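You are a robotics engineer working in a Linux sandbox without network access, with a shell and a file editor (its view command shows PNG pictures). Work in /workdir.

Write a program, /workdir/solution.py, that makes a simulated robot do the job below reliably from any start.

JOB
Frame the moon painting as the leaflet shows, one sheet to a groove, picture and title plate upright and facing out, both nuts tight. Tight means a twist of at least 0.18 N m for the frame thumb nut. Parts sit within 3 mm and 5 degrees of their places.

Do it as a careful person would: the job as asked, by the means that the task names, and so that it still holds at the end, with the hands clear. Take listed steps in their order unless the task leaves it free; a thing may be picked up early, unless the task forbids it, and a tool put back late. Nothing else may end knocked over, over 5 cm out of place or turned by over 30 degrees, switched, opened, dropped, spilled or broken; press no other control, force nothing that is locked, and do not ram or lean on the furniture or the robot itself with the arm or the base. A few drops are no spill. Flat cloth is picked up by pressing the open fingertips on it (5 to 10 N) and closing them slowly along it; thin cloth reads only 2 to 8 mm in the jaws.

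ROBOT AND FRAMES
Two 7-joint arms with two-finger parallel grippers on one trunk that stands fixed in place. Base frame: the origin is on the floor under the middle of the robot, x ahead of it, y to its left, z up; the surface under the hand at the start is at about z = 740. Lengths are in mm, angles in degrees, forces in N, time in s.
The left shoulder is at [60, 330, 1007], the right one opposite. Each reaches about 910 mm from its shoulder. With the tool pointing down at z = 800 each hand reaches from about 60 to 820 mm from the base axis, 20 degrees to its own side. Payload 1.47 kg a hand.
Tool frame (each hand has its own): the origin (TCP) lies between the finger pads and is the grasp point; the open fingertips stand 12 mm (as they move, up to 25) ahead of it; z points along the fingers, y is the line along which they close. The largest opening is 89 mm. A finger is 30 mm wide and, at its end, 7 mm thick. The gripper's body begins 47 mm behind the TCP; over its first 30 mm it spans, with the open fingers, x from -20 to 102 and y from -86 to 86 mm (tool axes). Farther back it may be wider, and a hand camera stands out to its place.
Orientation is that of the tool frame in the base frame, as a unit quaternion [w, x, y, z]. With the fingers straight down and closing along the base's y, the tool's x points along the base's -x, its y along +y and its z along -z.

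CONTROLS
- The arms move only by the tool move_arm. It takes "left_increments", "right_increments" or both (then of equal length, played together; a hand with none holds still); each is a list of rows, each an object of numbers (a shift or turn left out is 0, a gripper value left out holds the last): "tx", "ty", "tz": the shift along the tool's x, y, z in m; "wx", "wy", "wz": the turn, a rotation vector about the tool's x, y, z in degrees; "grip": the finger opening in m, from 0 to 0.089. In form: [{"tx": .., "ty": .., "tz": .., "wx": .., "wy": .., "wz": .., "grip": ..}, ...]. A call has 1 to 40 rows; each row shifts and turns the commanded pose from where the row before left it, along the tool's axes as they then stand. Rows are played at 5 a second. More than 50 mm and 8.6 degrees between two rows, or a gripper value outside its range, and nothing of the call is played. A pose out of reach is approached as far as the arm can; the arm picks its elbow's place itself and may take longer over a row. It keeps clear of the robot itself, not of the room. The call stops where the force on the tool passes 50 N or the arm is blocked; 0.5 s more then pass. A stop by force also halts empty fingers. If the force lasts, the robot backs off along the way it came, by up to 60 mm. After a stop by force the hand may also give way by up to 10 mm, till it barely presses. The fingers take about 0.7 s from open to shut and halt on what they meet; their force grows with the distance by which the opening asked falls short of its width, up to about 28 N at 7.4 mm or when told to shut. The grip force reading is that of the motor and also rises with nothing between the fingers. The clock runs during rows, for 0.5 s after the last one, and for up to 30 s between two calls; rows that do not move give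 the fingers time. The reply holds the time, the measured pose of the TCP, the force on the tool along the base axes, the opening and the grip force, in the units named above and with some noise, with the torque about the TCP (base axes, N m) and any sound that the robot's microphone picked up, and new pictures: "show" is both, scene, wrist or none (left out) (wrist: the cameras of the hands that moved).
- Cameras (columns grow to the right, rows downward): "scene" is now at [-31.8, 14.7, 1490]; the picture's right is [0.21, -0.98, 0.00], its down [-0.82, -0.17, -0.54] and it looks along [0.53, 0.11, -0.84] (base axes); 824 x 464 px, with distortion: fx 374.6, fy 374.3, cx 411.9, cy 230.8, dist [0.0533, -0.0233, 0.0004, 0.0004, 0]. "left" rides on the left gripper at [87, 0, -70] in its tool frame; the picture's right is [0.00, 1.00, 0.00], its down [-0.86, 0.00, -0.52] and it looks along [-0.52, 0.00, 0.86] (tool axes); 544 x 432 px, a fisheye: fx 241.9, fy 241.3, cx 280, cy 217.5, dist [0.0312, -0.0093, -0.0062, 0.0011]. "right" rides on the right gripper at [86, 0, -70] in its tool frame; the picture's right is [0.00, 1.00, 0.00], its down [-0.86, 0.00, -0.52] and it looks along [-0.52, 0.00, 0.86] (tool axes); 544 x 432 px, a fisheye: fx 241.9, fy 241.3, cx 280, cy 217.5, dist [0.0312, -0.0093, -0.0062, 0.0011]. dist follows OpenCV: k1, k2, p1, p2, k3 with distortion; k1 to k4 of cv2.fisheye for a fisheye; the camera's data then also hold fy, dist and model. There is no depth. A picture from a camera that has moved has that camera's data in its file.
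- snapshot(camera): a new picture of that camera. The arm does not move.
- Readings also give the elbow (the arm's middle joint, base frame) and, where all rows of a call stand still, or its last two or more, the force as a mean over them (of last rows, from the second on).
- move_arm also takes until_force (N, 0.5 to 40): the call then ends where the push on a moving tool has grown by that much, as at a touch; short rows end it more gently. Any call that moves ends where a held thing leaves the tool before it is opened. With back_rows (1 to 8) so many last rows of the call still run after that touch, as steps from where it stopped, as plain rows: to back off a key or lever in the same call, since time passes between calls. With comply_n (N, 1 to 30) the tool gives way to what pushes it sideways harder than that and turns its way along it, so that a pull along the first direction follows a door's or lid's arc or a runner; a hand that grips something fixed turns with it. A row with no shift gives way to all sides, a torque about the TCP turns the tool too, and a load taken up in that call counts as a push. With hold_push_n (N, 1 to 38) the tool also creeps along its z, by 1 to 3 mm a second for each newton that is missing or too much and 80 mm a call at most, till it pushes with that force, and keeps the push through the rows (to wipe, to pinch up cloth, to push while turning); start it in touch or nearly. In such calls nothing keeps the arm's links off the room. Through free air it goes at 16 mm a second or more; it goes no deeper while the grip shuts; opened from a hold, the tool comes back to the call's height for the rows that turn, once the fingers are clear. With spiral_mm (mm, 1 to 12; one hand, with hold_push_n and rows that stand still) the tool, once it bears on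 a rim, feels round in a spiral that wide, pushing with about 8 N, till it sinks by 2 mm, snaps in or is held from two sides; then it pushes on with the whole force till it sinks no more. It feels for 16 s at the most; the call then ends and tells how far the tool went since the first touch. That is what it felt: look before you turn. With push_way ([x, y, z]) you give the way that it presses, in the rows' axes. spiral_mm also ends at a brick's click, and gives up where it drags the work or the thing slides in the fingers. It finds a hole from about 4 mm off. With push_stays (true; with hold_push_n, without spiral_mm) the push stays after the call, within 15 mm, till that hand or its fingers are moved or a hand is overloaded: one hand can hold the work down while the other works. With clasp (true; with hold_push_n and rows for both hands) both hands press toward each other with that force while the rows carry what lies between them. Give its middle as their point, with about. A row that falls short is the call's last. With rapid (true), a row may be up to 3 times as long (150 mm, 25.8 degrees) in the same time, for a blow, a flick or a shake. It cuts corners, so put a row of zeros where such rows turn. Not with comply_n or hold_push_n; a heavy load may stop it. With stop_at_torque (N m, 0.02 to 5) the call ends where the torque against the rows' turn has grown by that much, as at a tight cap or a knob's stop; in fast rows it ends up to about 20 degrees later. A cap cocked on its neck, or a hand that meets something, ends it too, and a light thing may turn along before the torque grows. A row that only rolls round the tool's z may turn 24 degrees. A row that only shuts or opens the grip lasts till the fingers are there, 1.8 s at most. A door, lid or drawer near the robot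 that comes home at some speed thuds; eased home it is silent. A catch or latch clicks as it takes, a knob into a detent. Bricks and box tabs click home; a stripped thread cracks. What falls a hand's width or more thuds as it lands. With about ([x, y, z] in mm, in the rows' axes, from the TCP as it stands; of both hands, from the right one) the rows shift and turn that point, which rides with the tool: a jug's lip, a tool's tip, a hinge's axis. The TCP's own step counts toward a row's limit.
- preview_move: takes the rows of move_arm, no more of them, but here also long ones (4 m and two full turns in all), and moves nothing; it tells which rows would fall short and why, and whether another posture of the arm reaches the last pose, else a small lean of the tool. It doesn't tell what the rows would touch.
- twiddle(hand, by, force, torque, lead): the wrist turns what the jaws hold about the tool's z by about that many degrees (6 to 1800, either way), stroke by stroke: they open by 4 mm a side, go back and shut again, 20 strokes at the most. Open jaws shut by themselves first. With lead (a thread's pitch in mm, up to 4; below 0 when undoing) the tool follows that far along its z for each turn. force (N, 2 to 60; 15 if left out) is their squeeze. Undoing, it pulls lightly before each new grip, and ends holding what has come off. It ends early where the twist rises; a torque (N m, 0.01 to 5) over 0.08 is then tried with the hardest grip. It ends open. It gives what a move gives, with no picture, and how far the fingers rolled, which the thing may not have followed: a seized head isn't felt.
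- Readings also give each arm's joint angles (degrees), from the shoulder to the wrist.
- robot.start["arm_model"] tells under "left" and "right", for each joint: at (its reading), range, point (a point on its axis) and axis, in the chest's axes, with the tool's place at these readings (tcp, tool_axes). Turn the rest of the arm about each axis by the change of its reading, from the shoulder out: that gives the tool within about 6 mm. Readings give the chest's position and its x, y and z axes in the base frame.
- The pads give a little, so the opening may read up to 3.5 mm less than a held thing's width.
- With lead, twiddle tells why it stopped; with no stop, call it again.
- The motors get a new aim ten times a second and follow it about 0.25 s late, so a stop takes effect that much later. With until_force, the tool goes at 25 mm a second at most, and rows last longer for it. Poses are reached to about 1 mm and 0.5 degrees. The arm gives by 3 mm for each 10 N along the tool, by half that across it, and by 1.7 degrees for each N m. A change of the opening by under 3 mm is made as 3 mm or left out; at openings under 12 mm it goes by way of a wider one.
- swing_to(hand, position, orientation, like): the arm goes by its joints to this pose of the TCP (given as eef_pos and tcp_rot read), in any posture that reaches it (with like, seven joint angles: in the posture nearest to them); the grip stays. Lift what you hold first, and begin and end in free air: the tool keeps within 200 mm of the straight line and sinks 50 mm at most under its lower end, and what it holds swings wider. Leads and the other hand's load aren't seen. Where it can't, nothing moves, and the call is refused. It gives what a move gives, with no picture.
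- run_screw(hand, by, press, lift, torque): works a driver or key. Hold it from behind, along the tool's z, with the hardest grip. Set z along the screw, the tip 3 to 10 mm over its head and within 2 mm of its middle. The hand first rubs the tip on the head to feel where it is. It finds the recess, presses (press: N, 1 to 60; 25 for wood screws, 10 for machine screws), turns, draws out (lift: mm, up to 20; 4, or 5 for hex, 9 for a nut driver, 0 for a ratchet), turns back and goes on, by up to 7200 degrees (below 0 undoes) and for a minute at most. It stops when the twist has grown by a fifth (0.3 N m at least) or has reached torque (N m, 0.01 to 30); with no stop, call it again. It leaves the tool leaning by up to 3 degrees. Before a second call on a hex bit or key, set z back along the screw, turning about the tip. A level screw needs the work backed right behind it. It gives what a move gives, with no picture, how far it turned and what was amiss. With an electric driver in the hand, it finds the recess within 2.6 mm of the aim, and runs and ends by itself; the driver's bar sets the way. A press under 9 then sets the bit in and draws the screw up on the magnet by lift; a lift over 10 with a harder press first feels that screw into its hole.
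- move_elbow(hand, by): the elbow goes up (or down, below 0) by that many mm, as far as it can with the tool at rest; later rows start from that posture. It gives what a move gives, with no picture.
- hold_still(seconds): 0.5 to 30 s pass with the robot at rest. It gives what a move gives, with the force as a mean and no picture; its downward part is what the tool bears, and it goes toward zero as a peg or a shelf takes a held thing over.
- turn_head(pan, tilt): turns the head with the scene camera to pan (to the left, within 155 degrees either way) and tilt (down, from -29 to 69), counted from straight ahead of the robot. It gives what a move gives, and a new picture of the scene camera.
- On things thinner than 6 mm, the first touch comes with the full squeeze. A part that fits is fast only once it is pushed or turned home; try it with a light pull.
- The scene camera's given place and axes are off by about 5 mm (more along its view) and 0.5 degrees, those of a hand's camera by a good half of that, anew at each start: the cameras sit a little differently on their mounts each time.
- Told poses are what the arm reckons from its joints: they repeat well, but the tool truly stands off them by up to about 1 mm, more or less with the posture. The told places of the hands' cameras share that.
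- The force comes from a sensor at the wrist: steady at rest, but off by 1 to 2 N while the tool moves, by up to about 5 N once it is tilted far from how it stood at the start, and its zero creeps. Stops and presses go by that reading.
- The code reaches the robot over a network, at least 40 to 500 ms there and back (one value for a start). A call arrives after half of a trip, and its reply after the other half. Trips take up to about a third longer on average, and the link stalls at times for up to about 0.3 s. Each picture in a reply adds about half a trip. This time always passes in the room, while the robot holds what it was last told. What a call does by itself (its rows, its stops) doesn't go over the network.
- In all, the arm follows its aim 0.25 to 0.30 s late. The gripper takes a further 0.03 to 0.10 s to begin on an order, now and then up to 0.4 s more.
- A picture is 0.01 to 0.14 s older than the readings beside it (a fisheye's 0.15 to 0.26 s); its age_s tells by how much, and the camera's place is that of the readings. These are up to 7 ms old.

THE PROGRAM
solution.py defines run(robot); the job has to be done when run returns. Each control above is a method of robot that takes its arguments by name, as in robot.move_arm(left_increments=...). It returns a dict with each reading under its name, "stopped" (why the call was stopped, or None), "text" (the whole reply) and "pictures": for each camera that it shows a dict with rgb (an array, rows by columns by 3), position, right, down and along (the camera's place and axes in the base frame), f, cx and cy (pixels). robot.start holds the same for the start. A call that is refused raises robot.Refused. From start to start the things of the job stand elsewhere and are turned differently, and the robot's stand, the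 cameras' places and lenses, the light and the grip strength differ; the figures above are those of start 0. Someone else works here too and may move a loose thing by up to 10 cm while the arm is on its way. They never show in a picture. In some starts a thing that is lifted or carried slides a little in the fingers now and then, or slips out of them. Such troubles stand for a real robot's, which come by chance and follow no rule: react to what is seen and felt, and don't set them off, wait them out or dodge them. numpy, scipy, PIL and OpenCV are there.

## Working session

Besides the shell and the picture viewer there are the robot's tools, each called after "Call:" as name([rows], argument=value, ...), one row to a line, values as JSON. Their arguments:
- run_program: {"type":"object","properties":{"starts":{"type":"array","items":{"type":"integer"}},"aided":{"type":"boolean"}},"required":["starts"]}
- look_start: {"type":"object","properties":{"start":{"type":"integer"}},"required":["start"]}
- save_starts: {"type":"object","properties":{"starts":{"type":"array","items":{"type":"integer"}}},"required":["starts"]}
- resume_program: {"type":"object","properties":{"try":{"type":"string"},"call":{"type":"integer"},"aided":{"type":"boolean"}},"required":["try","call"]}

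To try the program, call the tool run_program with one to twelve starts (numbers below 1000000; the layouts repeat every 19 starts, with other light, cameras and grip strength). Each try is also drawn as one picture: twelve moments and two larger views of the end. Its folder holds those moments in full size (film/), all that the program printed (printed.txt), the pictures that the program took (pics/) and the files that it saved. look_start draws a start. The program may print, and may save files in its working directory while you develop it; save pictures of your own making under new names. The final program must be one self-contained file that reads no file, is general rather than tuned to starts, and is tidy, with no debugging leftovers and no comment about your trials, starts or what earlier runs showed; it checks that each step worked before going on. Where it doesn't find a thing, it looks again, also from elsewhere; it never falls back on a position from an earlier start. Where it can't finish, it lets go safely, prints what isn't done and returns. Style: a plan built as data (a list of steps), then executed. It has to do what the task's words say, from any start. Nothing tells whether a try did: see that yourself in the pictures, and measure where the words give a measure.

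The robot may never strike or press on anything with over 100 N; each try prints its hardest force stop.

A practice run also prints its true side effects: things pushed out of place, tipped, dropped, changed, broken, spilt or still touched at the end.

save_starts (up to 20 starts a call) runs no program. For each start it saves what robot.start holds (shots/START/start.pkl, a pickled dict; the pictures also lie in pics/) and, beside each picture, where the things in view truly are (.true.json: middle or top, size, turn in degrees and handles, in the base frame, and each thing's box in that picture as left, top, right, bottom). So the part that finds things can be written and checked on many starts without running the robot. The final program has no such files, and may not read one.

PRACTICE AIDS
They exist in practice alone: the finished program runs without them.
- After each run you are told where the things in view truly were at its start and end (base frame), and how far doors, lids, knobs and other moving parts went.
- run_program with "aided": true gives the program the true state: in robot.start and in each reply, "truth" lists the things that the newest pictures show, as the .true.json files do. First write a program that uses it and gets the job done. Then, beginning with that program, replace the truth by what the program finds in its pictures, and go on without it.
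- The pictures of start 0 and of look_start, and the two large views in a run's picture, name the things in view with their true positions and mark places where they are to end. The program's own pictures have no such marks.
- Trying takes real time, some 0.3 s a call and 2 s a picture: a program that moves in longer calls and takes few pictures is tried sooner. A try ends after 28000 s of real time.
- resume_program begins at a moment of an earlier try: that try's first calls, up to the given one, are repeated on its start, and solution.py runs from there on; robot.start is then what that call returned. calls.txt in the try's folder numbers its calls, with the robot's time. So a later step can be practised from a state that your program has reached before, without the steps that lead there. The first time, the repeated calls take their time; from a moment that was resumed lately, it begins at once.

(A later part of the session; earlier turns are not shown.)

```bash
cd /workdir && cat src/50_hand* src/55_grasps*
```

```text
# ---------------------------------------------------------------- moving a hand

DOWN = turn(Y, 180)                 # fingers down, the hand's camera toward the robot


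class Trouble(Exception):
    """A step did not go as planned."""


class Slipped(Trouble):
    """The held thing has left the fingers."""


def pointing_down(x, y, z, yaw, pitch=0.0):
    """A pose of the tool. Pitch leans it over to its camera's side."""
    return level(x, y, z, yaw) @ turn(Y, -pitch) @ DOWN


def twist(T):
    """The yaw that a tool, or each of them, would have if it were set upright by the shortest way."""
    x, z = T[..., :3, 0], T[..., :3, 2]
    return heading(-x - x[..., 2:] / (1.000001 - z[..., 2:]) * z)


def lean(T):
    """The rotation vector that leans an upright tool over to this one."""
    return unit(np.cross(-Z, T[:3, 2])) * tilt(T @ DOWN)


def between(S, T, step=40.0, extra_twist=0.0):
    """Poses along the straight way from S to T, the last being T."""
    first, last = (np.r_[P[:3, 3], lean(P)] for P in (S, T))
    by = wrap(twist(T) - twist(S)) + extra_twist
    count = int(max(distance(S, T) / step, (abs(by) + np.linalg.norm(last[3:] - first[3:])) / 7.5)) + 1
    return [nudge(first + s * (last - first)) @ turn(Z, twist(S) + s * by) @ DOWN for s in np.arange(1, count + 1) / count]


def rows_through(start, poses):
    rows = []
    for T in poses:
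        values = step_of(inverse(start) @ T) / (1000, 1000, 1000, 1, 1, 1)
        rows.append({key: float(value) for key, value in zip(('tx', 'ty', 'tz', 'wx', 'wy', 'wz'), values)})
        start = T
    return rows


class Hand:
    """One arm with its gripper and camera."""

    ARM_LENGTH, WRIST_BEHIND, WRIST_OFFSET = 649.0, 247.0, 76.0

    def __init__(self, robot, name):
        self.robot, self.name, self.reply = robot, name, robot.start
        self.sign = 1 if name == 'left' else -1
        self.mount = Mount(self.pose, robot.start['pictures'][name])
        self.shoulder = vec(*robot.start['chest position']) + robot.start['arm_model'][name]['point'][0]
        self.rest = shift(*self.shoulder) @ pointing_down(220, 240 * self.sign, 90, 130 * self.sign)
        self.aim, self.trust = self.pose, 1     # the commanded pose, and the number of readings it rests on
        self.posture = self.joints[:6]          # an easy posture of the arm
        self.least_opening = -np.inf            # below this, what it held is gone

    def reading(self, key):
        return np.array(self.reply[f'{self.name}_{key}'], float)

    @property
    def pose(self):
        w, x, y, z = self.reading('tcp_rot')
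        return pose(Rotation.from_quat([x, y, z, w]).as_matrix(), self.reading('eef_pos'))

    @property
    def opening(self):
        return float(self.reading('opening'))

    @property
    def joints(self):
        return self.reading('joint angles')

    @property
    def wound_up(self):
        """Whether the shoulder has worked itself round toward the end of its range."""
        return abs(self.joints[0]) > 110 or abs(self.joints[2]) > 110

    @property
    def wrench(self):
        return np.r_[self.reading('contact_force'), self.reading('wrist_torque')]

    # What the arm can reach

    def spare_reach(self, T):
        """By how much the arm is longer than it needs to be for this pose, or for each of these."""
        T = np.asarray(T)
        way = T[..., :3, 2]
        to_wrist = T[..., :3, 3] - self.WRIST_BEHIND * way - self.shoulder
        across = unit(to_wrist - (to_wrist * way).sum(-1, keepdims=True) * way)
        return self.ARM_LENGTH - np.linalg.norm(to_wrist - self.WRIST_OFFSET * across, axis=-1)

    def within_reach(self, T, spare=15.0):
        """The pose, drawn toward the shoulder as far as need be."""
        inward = unit((self.shoulder - T[:3, 3]) * (1, 1, 0))
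        poses = [shift(*inward * back) @ T for back in range(0, 500, 5)]
        return poses[int(np.argmax(self.spare_reach(poses) > spare))]

    def bearing(self, T):
        return heading(T[..., :3, 3] - self.shoulder)

    def roll(self, T):
        """About where the last joint stands at this pose, or at each of these."""
        return (self.sign * (twist(T) - self.bearing(T))) % 360 - 180

    def effort(self, poses):
        """How awkward each pose is for this arm; infinite where it is out of the question."""
        spare, roll, leaning = self.spare_reach(poses), np.abs(self.roll(poses)), tilt(poses @ DOWN)
        effort = 3 * ramp(spare, 70, 10) - spare / 400 + 3 * ramp(roll, 110, 175) + (leaning / 25) ** 2
        return np.where((spare > 10) & (roll < 175) & (leaning < 62), effort, np.inf)

    def winding(self, S, T, roll=None):
        """The whole turn to add on the way from S to T so that the last joint stays in its range."""
        roll = self.roll(S) if roll is None else roll + wrap(self.roll(S) - roll)
        by = self.sign * (self.roll(T) - roll) + wrap(self.bearing(T) - self.bearing(S))
        return 360 * round((by - wrap(twist(T) - twist(S))) / 360)

    def reaches(self, *legs):
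        """Whether the robot says that it can go along these lists of poses from where it is."""
        poses = [leg[i] for leg in legs for i in np.unique(np.linspace(len(leg) - 1, 0, 40 // len(legs)).astype(int))]
        try:
            reply = self.robot.preview_move(**{f'{self.name}_increments': rows_through(self.aim, poses)})
        except self.robot.Refused:
            return False
        return 'fall short' not in reply['text']

    def can_visit(self, stops):
        """Whether the arm can go to these poses one after the other."""
        starts, rolls = [self.pose, *stops[:-1]], [self.joints[6]] + [None] * len(stops)
        return self.reaches(*[between(S, T, 80, self.winding(S, T, roll)) for S, T, roll in zip(starts, stops, rolls)])

    # Moves

    def call(self, control, **arguments):
        """One call to the robot. Gives why it stopped, or ''."""
        try:
            self.reply = getattr(self.robot, control)(**arguments)
        except self.robot.Refused as refusal:
            raise Trouble(f'the {self.name} arm refused a move: {refusal}') from None
        self.aim, self.trust = self.pose, 1
        stopped = self.reply['stopped'] or ''
        if 'left the tool' in stopped or self.opening < self.least_opening:
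            self.least_opening = -np.inf
            raise Slipped(f'it slipped out of the {self.name} hand')
        return stopped

    def play(self, rows, **options):
        return self.call('move_arm', **{f'{self.name}_increments': rows}, **options)

    def stay(self, rows, **options):
        """Play rows that leave the commanded pose as it is."""
        known = self.aim, self.trust
        if not self.play(rows, **options):
            self.aim, self.trust = known

    def look(self):
        self.stay([{}], show='wrist')
        return View(self.reply['pictures'][self.name], self.mount, self.opening)

    def grip(self, opening):
        self.least_opening = -np.inf
        self.stay([{'grip': opening / 1000}, {}])

    def follow(self, poses, **options):
        """Pass through the poses. True if a touch (until_force) ended the move."""
        for first in range(0, len(poses), 40):
            start, trust, part = self.aim, self.trust, poses[first:first + 40]
            stopped = self.play(rows_through(start, part), **options)
            if "on the row's line" in stopped:
                near, way = min(part, key=lambda T: distance(T, self.pose)), unit((part[-1] - start)[:3, 3])
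                self.aim, self.trust = shift(*way * (way @ (self.pose - near)[:3, 3])) @ near, trust
            if 'as much as was asked' in stopped:
                return True
            if stopped or distance(self.pose, part[-1]) > 12 or angle(self.pose, part[-1]) > 4:
                raise Trouble(f'the {self.name} hand did not get to its pose {stopped}'.strip())
            if distance(self.pose, part[-1]) < 2.5 and angle(self.pose, part[-1]) < 1:
                self.trust = min(trust + 1, 6)
                self.aim = part[-1] @ nudge(step_of(inverse(part[-1]) @ self.pose) / self.trust)
        return False

    def move(self, T, step=40.0):
        self.follow(between(self.aim, T, step))

    def rise(self, T):
        """Go toward a pose higher up, as far as the arm can."""
        if stopped := self.play(rows_through(self.aim, between(self.aim, self.within_reach(T, 3), 15)[:40])):
            raise Trouble(f'the {self.name} hand cannot rise: {stopped}')

    def settle(self, T, **options):
        """Go exactly to a pose nearby. The arm falls short along its last way, so that way is straight down."""
        return self.follow(between(self.aim, raised(T, 8), 15) + [raised(T, 4), T], **options)

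    def touch(self, T, force, step=2.5):
        """Go toward T until something pushes back with the force. True if it did."""
        return self.follow(between(self.aim, T, step), until_force=force)

    def press(self, force, poses=(), **options):
        """Sink straight down until the tool bears with the force, and keep it so on the way through the poses."""
        rows = rows_through(self.aim, poses) or [{}] * 3
        self.play(rows, hold_push_n=float(force), push_way=list(-self.pose[2, :3]), **options)

    def swing_to_rest(self):
        like = [*self.posture, self.roll(self.rest)]
        self.call('swing_to', hand=self.name, position=self.rest[:3, 3].tolist(), orientation=quaternion(self.rest),
                  like=[float(joint) for joint in like])

    def ways(self, goal, boxes, obstacles, passed):
        """Clear ways to the goal for the boxes on the tool: up, across and down.

        On a long way across they also keep clear of the passed boxes.
        """
        start = self.aim
        ends = clearance([start, goal], boxes, obstacles)
        lowest, extra = max(start[2, 3], goal[2, 3]), self.winding(start, goal, self.joints[6])
        far = np.hypot(*(goal - start)[:2, 3]) > 40 or angle(start, goal) > 20 or extra
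        for room, slant in itertools.product((25, 14, 6), (0, 0.7)):
            for rise in range(0, 300, 20):
                up, down = (self.within_reach(shift(*(lowest + rise - T[2, 3]) * (Z - slant * T[:3, 2] * (1, 1, 0))) @ T, 6)
                            for T in (start, goal))
                checks = ((between(start, up, 10), obstacles, min(ends[0] - 1, room)),
                          (between(up, down, 15, extra), obstacles + passed * bool(far), room if far else min(*ends - 1, room)),
                          (between(down, goal, 10), obstacles, min(ends[1] - 1, room)))
                if all(clearance(poses, boxes, others).min() >= need for poses, others, need in checks):
                    yield between(start, up, 20), between(up, down, 35, extra), between(down, goal, 20)
                    break

    def travel(self, goal, obstacles, passed=(), load=()):
        """Go to the goal clear of the obstacles. False, with no move made, if there is no way."""
        for legs in self.ways(goal, gripper_boxes(self.opening) + list(load), obstacles, list(passed)):
            if self.reaches(*legs):
                self.follow([T for leg in legs for T in leg])
                return True
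        return False


# ---------------------------------------------------------------- ways to hold the parts

STANDOFF = 65.0                     # the TCP's height over a part when the hand stops to look at it


class Grasp:
    """The tool's pose T in a part's frame, the part's width there and the opening to come with.

    The fingers go to the entry pose and close on a span; these differ from T and the width where the part
    swings round once it is lifted. A grasp that feels lowers its fingertips to the ground before it closes.
    """

    def __init__(self, T, width, opening, cost, entry=None, span=None, feels=False):
        self.T, self.width, self.opening, self.cost, self.feels = T, width, opening, cost, feels
        self.entry, self.span = T if entry is None else entry, span or width


def grasps(shape, widths, heights, pitches, bites, gaps=(12, 5)):
    """All grasps across the widths (by yaw) whose fingertips pass a point of the shape's axis by a bite.

    Of the heights, bites and gaps the first are the best.
    """
    found, ranked = [], (enumerate(options) for options in (heights, bites, gaps))
    for (yaw, width), pitch, (i, height), (j, bite), (k, gap) in itertools.product(widths.items(), pitches, *ranked):
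        T = pointing_down(0, 0, height, yaw, pitch) @ shift(z=bite - tip_reach(width))
        if clearance([T], GRIPPER_BODY, [shape])[0] > 6:
            cost = 0.7 * i + 0.7 * j + k + 1.5 * (width < max(widths.values()))
            found.append(Grasp(T, width, width + 2 * gap, cost))
    return found


def sheet_grasps():
    """Grasps on a sheet's faces at any edge or corner. A lying sheet is met at a slant, one finger under it."""
    found = []
    for quarter, slant, yaw in itertools.product(range(4), range(-60, 61, 10), (90, 270)):
        half_width, half_height = SHEET.half[1:][::(-1) ** quarter]
        spots = [(share * (half_width - 16), 0, (12, 8)) for share in (0, 0.5, -0.5, 1, -1)]
        for along, slope, bites in [*spots, (half_width, 45, (20, 14))]:
            edge = turn(X, 90 * quarter) @ shift(0, along, half_height) @ turn(X, -slope) @ pointing_down(0, 0, 0, yaw)
            for rank, bite in enumerate(bites):
                thickness = 2 / np.cos(np.radians(slant))
                span = thickness + bite * np.tan(np.radians(abs(slant)))
                opening = span + (10 if slant else 24)
                aside = np.sign(slant) * ((opening - thickness) / 2 - 2)
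                entry = edge @ turn(X, slant) @ shift(0, aside, bite - tip_reach(opening))
                cost = 1.5 * rank + (slant / 25) ** 2 + abs(slant) / 20 + abs(along) / 60
                found.append(Grasp(edge @ shift(z=bite - tip_reach(2)), 2, opening, cost, entry, span))
    return found


def plate_grasps():
    """Grasps on the plate's ends from all round, and those that pinch it off the ground."""
    ends = {0: 60, 180: 60}
    found = [Grasp(grasp.T @ shift(x), 60, grasp.opening, grasp.cost + abs(x) / 4)
             for grasp in grasps(PLATE, ends, (0,), range(-180, 180, 5), (4, 1), (7,)) for x in (0, 3, -3)]
    return found + [Grasp(grasp.T, 60, grasp.opening, 2.5, grasp.T @ shift(z=-4), feels=True)
                    for grasp in grasps(PLATE, ends, (0,), (90, -90), (1,), (5,))]


def side_grasps(steepest):
    return grasps(SIDE, {0: 36, 180: 36, 90: 25, 270: 25}, (34, 16, -2), range(-steepest, steepest + 1, 15), (8, 0))


def nut_grasps(steepest):
    widths = dict.fromkeys(range(0, 360, 15), 26)
    return grasps(NUT, widths, (0,), range(-steepest, steepest + 1, 15), (4.5, 1.5, -1.5), (10, 5))


# The grasps in which a part can be fitted, and those in which it can be moved about.
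FITTING = {SIDE: side_grasps(45),
           SHEET: grasps(SHEET, {90: 2, 270: 2}, (52.5,), range(-30, 31, 10), (12,), (13,)),
           RAIL: grasps(RAIL, {90: 40, 270: 40}, (0,), range(-20, 21, 10), (4.5, 2, 0)),
           NUT: nut_grasps(30),
           PLATE: grasps(PLATE, {0: 60}, (18.8,), (30, 35), (15,), (10,))}
MOVING = {SIDE: side_grasps(120), SHEET: sheet_grasps(), RAIL: FITTING[RAIL], NUT: nut_grasps(45), PLATE: plate_grasps()}


def backed_off(T, by):
    """The tool, or each of them, drawn back upward in the plane of its fingers."""
    T = T.copy()
    T[..., :3, 3] += unit(Z - T[..., 2:3, 1] * T[..., :3, 1]) * np.asarray(by)[..., None]
    return T


class Move:
    """A part to be taken by a hand in a grasp and put at a goal, after hovering over it."""

    def __init__(self, part, hand, grasp, goal, hover):
        self.part, self.hand, self.grasp, self.goal, self.hover = part, hand, grasp, goal, hover

    @property
    def pick(self):
        return self.part.gripped_pose @ self.grasp.entry

    @property
    def standoff(self):
        """How far above the grasp the hand stops to look at the part."""
        return highest(self.part.shape, self.part.pose) - self.pick[2, 3] + STANDOFF

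    @property
    def lift(self):
        """How far the hand has to rise for the part to hang free."""
        shape = self.part.shape
        return 30 + max(lowest(shape, self.part.pose) - lowest(shape, self.pick @ inverse(self.grasp.T)), 0)

    @property
    def stops(self):
        end = self.goal @ self.grasp.T
        return [backed_off(self.pick, self.standoff), self.pick, raised(self.pick, self.lift), raised(end, self.hover), end]
```

```bash
cd /workdir && cat src/60_scene* src/90_plan*
```

```text
# ---------------------------------------------------------------- what is where

class Missed(Trouble):
    """A part is not where it was thought to be."""

    def __init__(self, part, how='is not where it was'):
        super().__init__(f'the {part.name} {how}')
        self.part = part


class Part:
    def __init__(self, name, shape, T):
        self.name, self.shape, self.pose = name, shape, T
        self.left_at = T            # where a hand last had it
        self.seat = None            # its pose on the foot, once it is fitted
        self.stand = None           # the stand in which a sheet or the plate waits
        self.sure = True            # whether it has been seen well enough to be taken
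        self.tight = False

    @property
    def box(self):
        return self.shape.at(self.pose)

    @property
    def gripped_pose(self):
        """Its pose once the fingers close. What leans in a stand is set straight by them."""
        return straightened(self.shape, self.pose) if self.stand else self.pose

    @property
    def ready(self):
        """Whether it may be fitted as it is. A sheet or the plate has to stand upright first."""
        return self.shape not in STANDS or tilt(self.pose) < 20


LOOSE = (('rail', RAIL, walnut, 1, Box((-200, -440, 0), (200, 440, 20))),
         ('side', SIDE, walnut, 2, Box((-200, -440, 0), (300, 440, 62))),
         ('nut', NUT, brass, 2, Box((-200, -440, -8), (200, 440, 40))),
         ('plate', PLATE, brass, 1, Box((-200, -440, -12), (200, 440, 44))))
# What shows which way up a part is, and how much of that is enough.
SIGNS = {'painting': (sky, 0.2), 'plate': (lettering, 0.03)}


class Scene:
    """The poses of the board, the leaflet, the foot and the parts."""

    def __init__(self, board):
        self.board, self.foot, self.leaflet = board, board @ FOOT_ON_BOARD, None
        self.slots = {stand: board @ stand.T for stands in STANDS.values() for stand in stands}
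        self.parts, self.lost = [], []

    def lose(self, part):
        """Strike a part off until it is found again."""
        self.parts.remove(part)
        part.seat, part.stand, part.sure, part.tight = None, None, False, False
        if part.shape is SHEET:
            self.lost.append(part)

    def free(self, name):
        return [part for part in self.parts if part.name == name and part.seat is None]

    def fitted(self, seat):
        """The part that sits on this seat, or None."""
        return next((part for part in self.parts if part.seat is not None and offset(part.seat, seat) < 2
                     and abs((part.seat - seat)[2, 3]) < 7), None)

    def move_foot(self, T):
        self.foot = T
        for part in self.parts:
            if part.seat is not None:
                part.pose = T @ part.seat

    def grounds(self):
        return [BOARD.at(self.board), Box((-600, -1000, -200), (600, 1000, BOARD.low[2]), self.board)]

    def behind_leaflet(self):
        return [] if self.leaflet is None else [Box(LEAFLET.low, LEAFLET.high + 60 * X, self.leaflet @ LEAFLET.T)]

    def things(self, but=None):
        """Boxes round all that stands on the board."""
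        return ([box.at(self.board) for box in FIXTURES] + [box.at(self.foot) for box in (FOOT, *RODS)]
                + [part.box for part in self.parts if part is not but])

    def blockers(self, but=None):
        """Boxes round what may hide a part."""
        return [BOARD.at(self.board)] + self.things(but)

    def obstacles(self, but=None):
        standing = [part.box.grown(4) for part in self.parts if part is not but and part.shape is SHEET and part.seat is None]
        return self.things(but) + standing + self.behind_leaflet()

    def airspace(self):
        """The room over the board in which a loose part may turn up."""
        return [Box(BOARD.low, BOARD.high + 108 * Z, self.board)]

    # Finding the sheets and the plate

    def locate_stand(self, stand, views, hiding):
        """Correct the pose of a stand's slot by the views."""
        blockers = self.things()[len(FIXTURES):] + hiding
        T, fit = locate(stand.edges, self.slots[stand], views, blockers, (2, 2, 0.5, 0.1, 0.1, 0.3), (5, 3, 2, 2))
        if fit.support > 0.5 and fit.count > 30:
            self.slots[stand] = T

    def set_in(self, stand, shape, T):
        """The pose next to T in which a flat thing stands straight in a stand."""
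        local = inverse(self.slots[stand]) @ T
        axes = local[:3, :3].round()
        return self.slots[stand] @ pose(axes, (0, local[1, 3], np.abs(axes[2]) @ shape.half))

    def stand_of(self, shape, T):
        """The stand in which a thing at this pose stands, or None."""
        for stand in STANDS.get(shape, ()):
            slot = self.slots[stand]
            if abs(T[:3, 0] @ slot[:3, 0]) > 0.96 and np.abs(T[:3, :3].T @ slot[:3, 1]).max() > 0.998:
                off = (straightened(shape, T) - self.set_in(stand, shape, T))[:3, 3]
                if offset(T, slot) < 25 and np.hypot(*off[:2]) < 4.5 and abs(off[2]) < 3:
                    return stand
        return None

    def find_standing(self, views, overview):
        """Enter the sheets and the plate, which wait in their stands."""
        edges = BOARD.edges + FOOT.edges.at(inverse(self.board) @ self.foot)
        seen, _ = locate(edges, self.board, [overview], [], (5, 5, 5, 0.3, 0.3, 0.5), (9, 6, 4, 3, 2))
        for shape, stands in STANDS.items():
            faces = [seen @ raised(stand.T, shape.high[2]) for stand in stands]
            names = sheet_names(overview, faces, seen) if shape is SHEET else ['plate']
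            for name, face, stand in zip(names, faces, stands):
                part = Part(name, shape, raised(self.slots[stand], shape.high[2]))
                part.stand = stand
                part.sure = name not in SIGNS or name == 'painting' and sky(overview, face, seen) > SIGNS[name][1]
                self.parts.append(part)
        for part in self.parts:
            near = nearest_views(views, part.pose, 8)
            self.locate_stand(part.stand, near, [])
            part.pose, _ = self.in_stand(part, near)

    def in_stand(self, part, views):
        """The pose of a sheet or the plate that leans in its stand, and the support."""
        straight = self.set_in(part.stand, part.shape, part.pose)
        base = level(*straight[:2, 3], lowest(part.shape, straight), heading(self.board[:3, 0]))
        fits = [locate(part.shape.edges, base @ turn(Y, leaning) @ inverse(base) @ straight, views, self.blockers(part),
                       (0.8, 2, 0.7, 0.1, 3, 0.5), pivot=base) for leaning in (-4.5, 0, 4.5)]
        T, fit = max(fits, key=lambda entry: entry[1].support)
        return T, fit.support

    def find_flat(self, part, views, scatters=()):
        """Look for a sheet or the plate near its pose, and as far as the scatters go. True if it is found."""
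        shape, floor, best = part.shape, self.board[2, 3], 0.62
        tall = [box for box in self.things(part) if box.middle[2, 3] > floor + 20]
        search, found = OutlineSearch(views, self.board, tall + self.behind_leaflet()), None
        stood = [raised(self.slots[stand], shape.high[2]) for stand in STANDS[shape] if offset(self.slots[stand], part.pose) < 40]
        for rough in search.guesses(shape, [part.pose, *stood], floor, scatters):
            T, fit = locate(shape.edges, rough, views, self.blockers(part), (3, 3, 3, 4, 4, 4), (4, 3, 2, 2))
            merit = fit.support * fit.count / (fit.count + 20)
            known = any(distance(T, other.pose) < 5 for other in self.parts if other is not part)
            if merit > best and not known and floor + BOARD.low[2] - 3 < lowest(shape, T) < floor + ROD_TOP:
                best, found = merit, T
        if found is not None:
            part.pose, part.stand = found, self.stand_of(shape, found)
        return found is not None

    def find_lost(self, views):
        """Enter the sheets that have fallen. Gives the names of those not found."""
        for part in list(self.lost):
            part.pose = part.left_at
            near = nearest_views(views, levelled(part.pose, self.board[2, 3]), len(views) // 2)
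            if self.find_flat(part, near, (25, 25, 40, 40, 60, 60, 90, 90, 130, 130)):
                self.lost.remove(part)
                self.parts.append(part)
        return [part.name for part in self.lost]

    def orient_flat(self, part, views):
        """Turn a flat part's frame so that its face is at -x and its top at +z. Plain sheets go any way."""
        if part.name in SIGNS:
            part.pose = face_up(part.pose, *SIGNS[part.name], views, self.blockers(part), self.board)
        else:
            part.pose = part.pose @ turn(X, 180 * (part.pose[2, 2] < 0))
            part.pose = part.pose @ turn(Z, 180 * (part.pose[:3, 0] @ self.board[:3, 0] < 0))

    # Finding the other parts

    def find_loose(self, views):
        """Enter the parts that are found by their colour and not yet fitted. Gives the names of those not found."""
        missing = []
        self.parts = [part for part in self.parts if part.seat is not None or part.stand or part.shape is SHEET]
        for name, shape, colour, count, region in LOOSE:
            for _ in range(count - sum(part.name == name for part in self.parts)):
                found = self.find_coloured(name, shape, colour, views, region.at(self.board))
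                if found is None:
                    missing.append(name)
                    break
                self.parts.append(found)
        for part in self.parts:
            if part.seat is None and not part.stand and part.shape is not SHEET:
                self.orient(part, views)
                on_board = BOARD.at(self.board).gap(part.pose[:3, 3] - (part.shape.high[2] + 5) * Z) < -2
                part.sure &= tilt(part.pose) < 3 and on_board and part.shape is not PLATE
        return missing

    def find_coloured(self, name, shape, colour, views, region):
        """A part in the region that has the shape and the colour, and is not yet entered. None if there is none."""
        known = [box.grown(2) for box in self.things()]
        if colour is brass:
            del known[:len(FIXTURES) + 1]       # the stands and the foot are not of that colour, and may bear the part
        search, best, found = Search(views, colour, self.board, known, self.behind_leaflet()), 0.95, None
        for contrast, rough in itertools.islice(search.rough_poses(shape, region), 8):
            if contrast > 0.2:
                T, support = pin_down(shape, rough, nearest_views(views, rough, 6), self.blockers(), self.board)
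                merit = support + search.contrast(shape, T[None], 2.5)[0]
                if merit > best:
                    best, found = merit, Part(name, shape, T)
                if merit > 1.2 and support > 0.75:
                    break
        return found

    def orient(self, part, views, like=None):
        """Turn a part's frame to where its features are: a face, grooves, or a top like that of an earlier pose."""
        if part.shape in STANDS:
            self.orient_flat(part, views)
        elif part.shape is not NUT:
            top, outward = part.pose[:3, 2], part.pose[:3, 3] - self.board[:3, 3]
            upward = like[:3, 2] if like is not None and part.shape is SIDE else Z if abs(top[2]) > 0.2 else outward
            part.pose = part.pose @ turn(X, 180 * (top @ upward < 0))
        if part.shape is SIDE:
            ahead, behind = (ribbing(views, part.pose, face, self.blockers(part)) for face in (1, -1))
            part.sure = ahead is not None or behind is not None
            if (0.04 if ahead is None else ahead) < (0.04 if behind is None else behind):
                part.pose = part.pose @ turn(Z, 180)

    def find_near(self, part, views):
        """Look for a part near its pose, and see which way up it is. True if it is found."""
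        before = part.pose
        found = part.shape in STANDS and self.find_flat(part, views)
        if not found and part.shape is not SHEET:
            colour = next(colour for name, _, colour, _, _ in LOOSE if name == part.name)
            self.parts.remove(part)
            seen = self.find_coloured(part.name, part.shape, colour, views, centred(70, 70, 40).at(shift(*before[:3, 3])))
            T, support = (seen.pose, 1) if seen else pin_down(part.shape, before, views, self.blockers(), self.board)
            self.parts.append(part)
            if found := support > 0.65:
                part.pose, part.stand = T, self.stand_of(part.shape, T)
        if found:
            self.orient(part, views, before)
        return found

    # The frame

    def track_foot(self, views, hiding=(), search=False):
        """Correct the foot's pose by the views. True if they show it.

        hiding are boxes round what a hand puts in the way. With search it is also looked for farther off.
        """
        fitted = [part for part in self.parts if part.seat is not None]
        edges = sum((RAIL.edges.at(part.seat) for part in fitted if part.shape is RAIL), FRAME_EDGES)
        start = levelled(self.foot, self.board[2, 3])

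        def fit_from(T, stages):
            for reaches in stages:
                blockers = [part.shape.at(raised(T @ part.seat, -1.5)) for part in fitted] + list(hiding)
                T, fit = locate(edges, T, views, blockers, (3, 3, 0.5, 0.1, 0.1, 2), reaches)
            return fit.support - 5 / max(fit.count, 1), T

        support, T = fit_from(start, [(5, 3, 2, 2)])
        if support < 0.82:
            pivot = pose(None, views[0].tool[:3, 3])
            turned = [fit_from(pivot @ turn(Z, yaw) @ inverse(pivot) @ T, [(5, 3, 2, 2)]) for yaw in (2, -2, 4, -4)]
            support, T = max([(support + 0.03, T), *turned], key=lambda entry: entry[0])
        if support < 0.45 and search:
            places = grid(np.arange(-100, 101, 10), np.arange(-100, 101, 10), [0], np.arange(-30, 31, 10))
            poses = start @ [level(*where) for where in places.reshape(-1, 4)]
            rough = Search(views, walnut, self.board, hiding).climb(FOOT, poses, vec(5, 5, 0, 0, 0, 3), 8)[1]
            support, T = fit_from(rough, [(12, 8, 5, 3), (5, 3, 2, 2)])
        if support > 0.45:
            self.move_foot(T)
        return support > 0.45

    def shows_seated(self, part, views):
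        """Whether the views show a fitted part on its seat."""
        self.track_foot(views, search=len(views) > 1)
        T, fit = locate(part.shape.edges, part.pose, views, self.blockers(part), (2, 2, 2, 1, 1, 1))
        return fit.support > (0.3 if part.shape is SHEET else 0.42) and distance(T, part.pose) < 3.5


# ---------------------------------------------------------------- the plan

NUT_SEATS = [shift(FRAME_X, y, SIDE_TOP + 14 + 7) for y in (ROD_Y, -ROD_Y)]

PLAN = [
    Insert('left side', 'side', level(FRAME_X, POCKET_Y, FLOOR + 56, -90), hover=145),
    Insert('right side', 'side', level(FRAME_X, -POCKET_Y, FLOOR + 56, 90), hover=145),
    *[Insert(name, name, shift(FRAME_X + x, 0, FOOT_TOP + 52.5), hover=115)
      for name, x in zip(('backing board', 'painting', 'mount', 'pane'), GROOVES)],
    Insert('top rail', 'rail', shift(FRAME_X, 0, SIDE_TOP + 7), hover=35, turns=(0, 180), aside=55),
    Insert('left nut', 'nut', raised(NUT_SEATS[0], THREAD), hover=16, turns=range(0, 360, 15)),
    Tighten('left nut tight', NUT_SEATS[0]),
    Insert('right nut', 'nut', raised(NUT_SEATS[1], THREAD), hover=16, turns=range(0, 360, 15)),
    Tighten('right nut tight', NUT_SEATS[1]),
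    Insert('title plate', 'plate', shift(SLOT_X, 0, FLOOR + 11), hover=16),
]


def execute(plan, worker):
    """Work at the first step that is not done, until none is left. After a trouble, recover first."""
    attempts, upset = dict.fromkeys(plan, 0), False
    while step := next((step for step in plan if not step.is_done(worker.scene)), None):
        attempts[step] += 1
        if attempts[step] > 20:
            raise Trouble(f'the step "{step.title}" keeps failing')
        try:
            if upset:
                worker.recover()
            else:
                step.attempt(worker)
            upset = False
        except Trouble as trouble:
            print(f'{step.title}: {trouble}; looking again.')
            worker.take_note(trouble)
            upset = True


def run(robot):
    worker = Worker(robot)
    try:
        worker.survey()
        execute(PLAN, worker)
    except Trouble as trouble:
        left = itertools.dropwhile(lambda step: worker.scene and step.is_done(worker.scene), PLAN)
        print(f'Stopped: {trouble}. Not done: {", ".join(step.title for step in left)}.')
    worker.finish()
```

```bash
cd /workdir && cat src/70_job*
```

```text
# ---------------------------------------------------------------- the worker

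# Poses over the board from which the left hand looks at it: x, y, z, yaw, pitch. The right hand's are mirrored.
SURVEY = ((-30, 270, 270, 70, 0), (110, 240, 280, 165, 0), (10, 120, 240, 265, 0), (-70, 60, 250, 180, -20),
          (-70, -10, 260, 95, 20), (110, -10, 280, 30, 0))
# How a part may have slid in the fingers: along the tool's x, downward, and about the tool's y.
SLIDES = ((0, 0, 0), (0, 5, 0), (0, 10, 0), (0, 15, 0), (5, 0, 0), (-5, 0, 0),
          *((0, down, by) for down in (0, 6, 12) for by in (6, -6, 12, -12)))
# How far off a held part may be: along and about the tool's axes. A sheet is seen edge on.
LOOSENESS = {SHEET: (0.01, 1.5, 0.01, 0.4, 0.01, 0.4), PLATE: (2, 0.3, 1.5, 0.2, 1.5, 0.2)}
# How a part may be put down: ready to be fitted at best, else in a posture on the way there.
POSTURES = {SIDE: ([np.eye(4)], [turn(Y, 90) @ turn(Z, yaw) for yaw in range(0, 360, 90)]),
            RAIL: ([np.eye(4)], [turn(X, 180)]),
            NUT: ([np.eye(4)], *([turn(Y, leaning) @ turn(Z, yaw) for yaw in range(0, 360, 45)] for leaning in (30, 90)))}


class Worker:
    """Finds the parts, takes them and puts them down."""

    def __init__(self, robot):
        self.robot, self.hands = robot, [Hand(robot, 'left'), Hand(robot, 'right')]
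        self.scene = None
        self.move, self.held = None, None       # the move in hand, and its part's pose in the tool's frame
        self.refuge = None                      # where that part can be put if the move comes to nothing
        self.failures = []                      # the hands and their poses with which a part could not be taken

    # Getting about

    def load(self, hand):
        return [self.move.part.shape.at(self.held)] if self.held is not None and self.move.hand is hand else []

    def other(self, hand):
        return self.hands[hand is self.hands[0]]

    def bulk(self, hand):
        """Boxes round a hand and what it holds."""
        return [box.at(hand.pose) for box in gripper_boxes(hand.opening) + self.load(hand)]

    def travel(self, hand, goal):
        """Bring a hand to a pose, the other one out of its way. False if there is no way."""
        self.park(self.other(hand))
        return self.go(hand, goal)

    def go(self, hand, goal):
        if self.scene is None:
            return hand.travel(goal, [Box((-2000, -2000, 0), (2000, 2000, TABLE_HEIGHT + 180))])
        obstacles = self.scene.obstacles(None if self.held is None else self.move.part) + self.scene.grounds()
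        return hand.travel(goal, obstacles + self.bulk(self.other(hand)), self.scene.airspace(), self.load(hand))

    def park(self, hand):
        if distance(hand.pose, hand.rest) > 30 and not self.go(hand, hand.rest):
            hand.rise(raised(hand.aim, max(hand.rest[2, 3] - hand.pose[2, 3], 0)))
            hand.swing_to_rest()
        elif hand.wound_up:
            hand.swing_to_rest()

    def withdraw(self, hand):
        """Take an empty hand up and out of whatever it has been at."""
        rise = self.scene.board[2, 3] + 230 - hand.pose[2, 3]
        if rise > 0:
            if hand.opening > 0.8 and hand.reading('grip_force') > 5:
                hand.grip(min(hand.opening + 14, 89))
            hand.rise(backed_off(hand.aim, rise))

    # Looking

    def look_round(self, board, change=0.0):
        """Views of the board from both hands' cameras. With a change they are taken from other places."""
        views = []
        for hand in self.hands:
            for x, y, z, yaw, pitch in SURVEY:
                goal = board @ pointing_down(x - change, y * hand.sign, z + change, (yaw + change) * hand.sign, pitch)
                if self.travel(hand, hand.within_reach(goal)):
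                    if hand.opening < 80:
                        hand.grip(89)
                    views.append(hand.look())
        return views

    def survey(self):
        """Find the board and all that is on it."""
        for hand in self.hands:
            self.park(hand)
        for pan, tilt_down in ((12, 54), (-15, 54), (40, 54), (12, 40)):
            overview = View(self.robot.turn_head(pan=pan, tilt=tilt_down)['pictures']['scene'])
            board = find_board([overview])
            if board is not None:
                views = self.look_round(board)
                board, foot, support = calibrate(views, find_board([overview, *views]))
                if support > 0.65:
                    break
        else:
            raise Trouble('the board with the foot is not to be seen')
        self.scene = Scene(board)
        self.scene.move_foot(foot)
        self.scene.leaflet = find_leaflet([overview, *views], board)
        self.scene.find_standing(views, overview)
        self.find_parts(views)

    def find_parts(self, views):
        """Find what is not yet fitted, with more views from elsewhere while something is missing."""
        for change in (25, 50, None):
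            if not self.scene.find_lost(views) + self.scene.find_loose(views) or not change:
                break
            views = views + self.look_round(self.scene.board, change)

    def look_at(self, part):
        """Views of a part from close by and from four sides."""
        views, flat = [], part.shape in STANDS
        x, y, top = *part.pose[:2, 3], highest(part.shape, part.pose)
        for yaw in heading(part.pose[:3, int(abs(part.pose[2, 0]) > 0.7)]) + vec(0, 180, 90, 270):
            poses = np.array([pointing_down(x, y, top + height, yaw, pitch) @ shift(x=back) for height in (60, 100, 140)
                              for pitch in (0, 20, -20) for back in (0, -60, 50)[:2 + flat]])
            sights = (poses @ self.hands[0].mount.told)[:, :3, 3] - part.pose[:3, 3]
            extra = np.array([distance(T, part.pose) / 40 for T in poses]) - 6 * flat * np.abs(unit(sights) @ part.pose[:3, 0])
            extra[clearance(poses, gripper_boxes(89), self.scene.obstacles()) < 20] = np.inf
            costs = np.array([hand.effort(poses) + extra for hand in self.hands])
            for number, n in zip(*np.unravel_index(np.argsort(costs, axis=None)[:4], costs.shape)):
                if costs[number, n] < np.inf and self.travel(self.hands[number], poses[n]):
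                    self.hands[number].grip(89)
                    views.append(self.hands[number].look())
                    break
        if not views:
            raise Trouble(f'the {part.name} cannot be looked at')
        return views

    def inspect(self, part):
        """Find a part's exact pose and which way up it is."""
        if not self.scene.find_near(part, self.look_at(part)):
            raise Missed(part)
        part.sure = True

    def confirm(self, part, hand):
        """Make sure that a part is on its seat: by the hand that is over it, else from all sides."""
        if not (self.scene.shows_seated(part, [hand.look()]) or self.scene.shows_seated(part, self.look_at(part))):
            raise Missed(part, 'is not on its seat')

    def sight(self, part, views):
        """Correct the pose of a part that is about to be taken."""
        if part.stand:
            T, support = self.scene.in_stand(part, views)
        else:
            spread = (3, 3, 0.7, 0.1, 0.1, 4) if tilt(part.pose) < 3 else (1.5, 1.5, 1.5, 2, 2, 2)
            reaches = (5, 3, 2, 2) if part.shape in STANDS else (10, 7, 4, 3, 2, 2)
            T, fit = locate(part.shape.edges, part.pose, views[-1:], self.scene.blockers(part), spread, reaches)
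            support = fit.support * (fit.count >= 15)
            if part.shape is NUT:
                T = at_height(T, part.pose[2, 3], views[-1].eye)
        if support < (0.3 if part.shape in STANDS else 0.5):
            raise Missed(part)
        part.pose = T

    def sight_held(self, view):
        """Correct the held part's pose in the fingers."""
        tool, shape = view.tool, self.move.part.shape
        pivot, hiding = tool @ shift(z=15), self.scene.blockers(self.move.part)
        spread, best = LOOSENESS.get(shape, (2, 1, 1.5, 0.2, 1.5, 0.2)), (0.0, None)
        for x, down, by in SLIDES[:1] if shape in (SHEET, NUT) else SLIDES:
            start = raised(pivot @ nudge((x, 0, 0, 0, by, 0)) @ inverse(pivot) @ tool @ self.held, -down)
            T, fit = locate(shape.edges, start, [view], hiding, spread, (10, 7, 4, 3, 2, 2), pivot)
            if fit.support > best[0] + 0.08:
                best = (fit.support, T)
            if best[0] > 0.72:
                break
        support, T = best
        if support > 0.4:
            self.held = inverse(tool) @ (at_height(T, (tool @ self.held)[2, 3], view.eye) if shape is NUT else T)

    # Choosing how to take a part

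    def room(self, tools, part, opening, heights):
        """For each pose, the gripper's least gap to other things up to a height over it; none if it meets the ground."""
        boxes, obstacles = gripper_boxes(opening), self.scene.obstacles(part)
        room = 30.0 * (clearance(tools, boxes, self.scene.grounds(), 2.0) > 1.2)
        for share in np.linspace(0, 1, 6):
            if (still := room > 0).any():
                gaps = clearance(backed_off(tools, share * heights)[still], boxes, obstacles, 15.0)
                room[still] = np.minimum(room[still], gaps)
        return room

    def pick_costs(self, part, poses, grasp):
        """For each hand, what it costs to grip the part so at each of these poses; infinite where it cannot."""
        tools = poses @ grasp.entry
        if tools[:, 2, 2].min() > -0.45:
            return np.full((2, len(poses)), np.inf)
        standoffs = highest(part.shape, poses) + STANDOFF - tools[:, 2, 3]
        costs = np.array([np.maximum(hand.effort(tools), hand.effort(backed_off(tools, standoffs))) for hand in self.hands])
        if (within := costs.min(0) < np.inf).any():
            room = self.room(tools[within], part, grasp.opening, standoffs[within])
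            costs[:, within] += np.where(room > 3, 4 * ramp(room, 12, 3), np.inf)
        return costs + grasp.cost + 3 * np.abs(tools[:, 2, 1])

    def choose(self, parts, grasps, goals, hover, release=0.0, goal_costs=0.0):
        """The easiest move of one of the parts to one of the goals. None if there is none."""
        for hand in self.hands:
            if hand.wound_up:
                self.park(hand)
        options = []
        for part, grasp in itertools.product(parts, grasps if len(goals) else ()):
            for hand, cost in zip(self.hands, self.pick_costs(part, part.gripped_pose[None], grasp)[:, 0]):
                if cost < np.inf:
                    pick, ends = part.gripped_pose @ grasp.entry, goals @ grasp.T
                    cost += sum(3 for other, T in self.failures if other is hand and distance(T, pick) < 15 and angle(T, pick) < 12)
                    costs = cost + goal_costs + np.maximum(hand.effort(ends), hand.effort(raised(ends, hover)))
                    options += [(costs[n], Move(part, hand, grasp, goals[n], hover))
                                for n in np.argsort(costs)[:12] if costs[n] < np.inf]
        options.sort(key=lambda option: option[0])
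        clear = (move for _, move in options
                 if self.room(raised(move.goal @ move.grasp.T, release)[None], move.part, move.grasp.width + 14, 60) > 4)
        return next((move for move in itertools.islice(clear, 40) if move.hand.can_visit(move.stops)), None)

    # Taking and letting go

    def take(self, move):
        """Grip the part and lift it."""
        part, hand, grasp = move.part, move.hand, move.grasp
        self.move = move
        self.failures.append((hand, move.pick))
        self.approach(move)
        off = step_of(inverse(hand.pose) @ move.pick)
        if grasp.feels and hand.touch(raised(hand.aim, -8), 2, 1):
            hand.follow([raised(hand.aim, 1)])
        hand.grip(0)
        least = grasp.width - min(3.5, grasp.width / 2)
        if not least < hand.opening < grasp.span + 2.5:
            raise Missed(part, 'did not come between the fingers')
        self.failures.pop()
        hand.least_opening = least / 2
        self.held = nudge(off * (1, 0, 1, 0, 1, 0)) @ inverse(grasp.T) @ shift(z=0.8 * (part.shape is NUT))
        self.refuge = move.goal if part.shape in STANDS and not part.stand else hand.pose @ self.held
        lift, part.stand = move.lift, None
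        hand.move(raised(hand.aim, lift), 8)

    def approach(self, move):
        """Bring the open fingers round the part, looking at it on the way."""
        part, hand, grasp, views = move.part, move.hand, move.grasp, []
        if abs(hand.opening - grasp.opening) > 3 and hand.pose[2, 3] > self.scene.board[2, 3] + 200:
            hand.grip(grasp.opening)
        for aside in (-60, 0) if part.shape is SHEET and part.stand else (0,):
            over = shift(*aside * self.scene.board[:3, 0]) @ backed_off(move.pick, move.standoff)
            if not self.travel(hand, hand.within_reach(over, 5)):
                raise Trouble(f'there is no way to the {part.name}')
            if abs(hand.opening - grasp.opening) > 3:
                hand.grip(grasp.opening)
            views.append(hand.look())
        self.sight(part, views)
        hand.settle(backed_off(move.pick, move.standoff - 25))
        if hand.touch(move.pick, 5, 4) and distance(hand.pose, move.pick) > 3:
            raise Missed(part, 'is not free to be gripped')
        if part.shape is not SHEET:
            self.sight(part, [hand.look()])
        if distance(hand.pose, move.pick) > 5:
            raise Missed(part, 'has moved')
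        if distance(hand.pose, move.pick) > 1.5:
            hand.touch(move.pick, 5)

    def carry(self, goal):
        if not self.travel(self.move.hand, goal @ inverse(self.held)):
            raise Trouble(f'there is no way to carry the {self.move.part.name}')

    def part_with(self):
        """Note that the held part is held no more."""
        part = self.move.part
        part.pose = part.left_at = self.move.hand.pose @ self.held
        self.held = None

    def let_go(self):
        """Open the fingers and draw them up, clear of the part."""
        hand, part = self.move.hand, self.move.part
        self.part_with()
        hand.grip(min(self.move.grasp.width + (12 if part.shape is SHEET else 14), 89))
        hand.rise(backed_off(hand.aim, highest(part.shape, part.pose) - hand.pose[2, 3] + 60))

    def put_down(self, goal):
        """Put the held part down at a goal other than its seat."""
        scene, hand, part = self.scene, self.move.hand, self.move.part
        stand = scene.stand_of(part.shape, goal)
        self.carry(raised(goal, 30))
        view = hand.look()
        self.sight_held(view)
        if stand:
            scene.locate_stand(stand, [view], [box.at(hand.pose) for box in self.load(hand)])
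            self.slot_in(stand, scene.set_in(stand, part.shape, goal))
        else:
            hand.settle(raised(goal, 12) @ inverse(self.held))
            hand.touch(raised(hand.aim, -18), 3, 2)
        part.sure = False
        self.let_go()

    def slot_in(self, stand, goal):
        """Set the held sheet or plate on a stand's blocks, and rub it over them until it has sunk into the slot."""
        hand, across = self.move.hand, self.scene.slots[stand][:3, 0]
        hand.settle(shift(*3.5 * across) @ raised(goal, stand.depth + 14) @ inverse(self.held))
        force = np.clip(hand.wrench[2] + 2.5, 1, 8)
        hand.touch(raised(hand.aim, -stand.depth - 22), 3, 1.5)
        top = hand.pose[2, 3]
        for slide in [-0.8] * 10 + [0.8] * 12:
            sunk = top - hand.pose[2, 3]
            if sunk > stand.depth - 2:
                break
            self.rub(force, slide * (sunk < 1.5) * across, 0.7)

    def rub(self, force, slide, yaw):
        """Press the held part down while it is slid along, and turned to and fro by the yaw."""
        hand = self.move.hand
        middle = pose(None, (hand.aim @ self.held)[:3, 3])
        turns = [middle @ turn(Z, yaw * way) @ inverse(middle) for way in (0, 1, 1, -1, -1, 0)]
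        hand.press(force, [shift(*slide) @ T @ hand.aim for T in turns])

    # Setting right a part that cannot be fitted as it is

    def resting_goals(self, part, postures):
        """Goals on free spots of the board in each of the postures and any yaw, and their costs."""
        scene, goals, rooms = self.scene, [], []
        spots = place(scene.board, grid(np.arange(-130, 131, 20), np.arange(-370, 371, 20), [0]).reshape(-1, 3))
        for posture, yaw in itertools.product(postures, range(0, 360, 30)):
            poses = np.tile(level(0, 0, -lowest(part.shape, posture), yaw) @ posture, (len(spots), 1, 1))
            corners = place(poses[0], part.shape.outline.points) + spots[:, None]
            poses[:, :3, 3] += spots
            room = clearance(poses, [part.shape], scene.obstacles(part), 70.0)
            room *= (np.abs(BOARD.at(scene.board).local(corners))[..., :2] < BOARD.high[:2] - 8).all((1, 2))
            for _ in range(6):
                if room.max() > 15:
                    goals.append(poses[room.argmax()])
                    rooms.append(room.max())
                    room[np.linalg.norm(spots - spots[room.argmax()], axis=1) < 70] = 0
        goals = np.reshape(goals, (-1, 4, 4))
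        rested = np.array([laid_flat(part.shape, T, scene.board) for T in goals]).reshape(-1, 4, 4)
        onward = [self.pick_costs(part, rested, grasp).min(0) for grasp in FITTING[part.shape] if grasp.cost < 2.3]
        return goals, 2 * ramp(np.array(rooms), 70, 15) + np.min(onward, axis=0)

    def stowing_goals(self, part, turns):
        """Goals for a sheet or the plate from which that many quarter turns are left to do, and their costs."""
        scene, shape, goals = self.scene, part.shape, []
        if shape is PLATE and turns == 1:
            tops = [scene.board @ box.middle @ shift(z=box.half[2] + 1) for stand in SHEET_STANDS for box in stand.boxes]
            goals = [top @ turn(Z, yaw) @ turn(Y, face) for top in tops for yaw in range(0, 360, 90) for face in (90, -90)]
        elif turns < 2 or part.name in SIGNS:
            rolls = {90 * turns, -90 * turns % 360} | (set() if part.name in SIGNS else {90 * turns + 180})
            goals = [scene.set_in(stand, shape, scene.slots[stand] @ turn(Z, yaw) @ turn(X, roll))
                     for stand in STANDS[shape] for yaw in (0, 180) for roll in rolls]
        goals = np.reshape(goals, (-1, 4, 4))
        goals = goals[clearance(raised(goals, 15), [shape], scene.obstacles(part)) > 2] if len(goals) else goals
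        return goals, 3.0 * (part.name in SIGNS) * (goals[:, :3, 0] @ scene.board[:3, 0] < -0.5)

    def set_right(self, part):
        """Move a part: to where it is ready to be fitted if that can be done, else nearer to that."""
        if part.shape in STANDS:
            choices = (self.stowing_goals(part, turns) for turns in range(3))
        else:
            choices = (self.resting_goals(part, postures) for postures in POSTURES[part.shape])
        for goals, costs in choices:
            if move := self.choose([part], MOVING[part.shape], goals, 30, goal_costs=costs):
                self.take(move)
                self.put_down(move.goal)
                return
        raise Missed(part, 'cannot be taken where it is')

    # Mishaps

    def take_note(self, trouble):
        """Strike off the part that a trouble shows to be gone."""
        if isinstance(trouble, Slipped) and self.held is not None:
            self.part_with()
            self.scene.lose(self.move.part)
        elif isinstance(trouble, Missed):
            self.scene.lose(trouble.part)

    def put_back(self):
        """Put down what is still held: in its refuge, or else on whatever is under it."""
        try:
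            self.put_down(self.refuge)
        except Trouble as trouble:
            if isinstance(trouble, Slipped) or self.held is None:
                raise
            self.move.hand.touch(raised(self.move.hand.aim, -400), 3, 5)
            self.move.part.sure = False
            self.let_go()

    def recover(self):
        """After a mishap: empty the hands, get them out and look for everything anew."""
        if self.held is not None:
            self.put_back()
        for hand in self.hands:
            self.withdraw(hand)
        views = self.look_round(self.scene.board)
        self.scene.track_foot(views, search=True)
        self.find_parts(views)

    def finish(self):
        """Put down what is still held, and take the hands away."""
        actions = [self.put_back] * (self.held is not None) + [functools.partial(self.park, hand) for hand in self.hands]
        for action in actions:
            try:
                action()
            except Trouble as trouble:
                self.take_note(trouble)
                print(f'While clearing the hands: {trouble}.')
```

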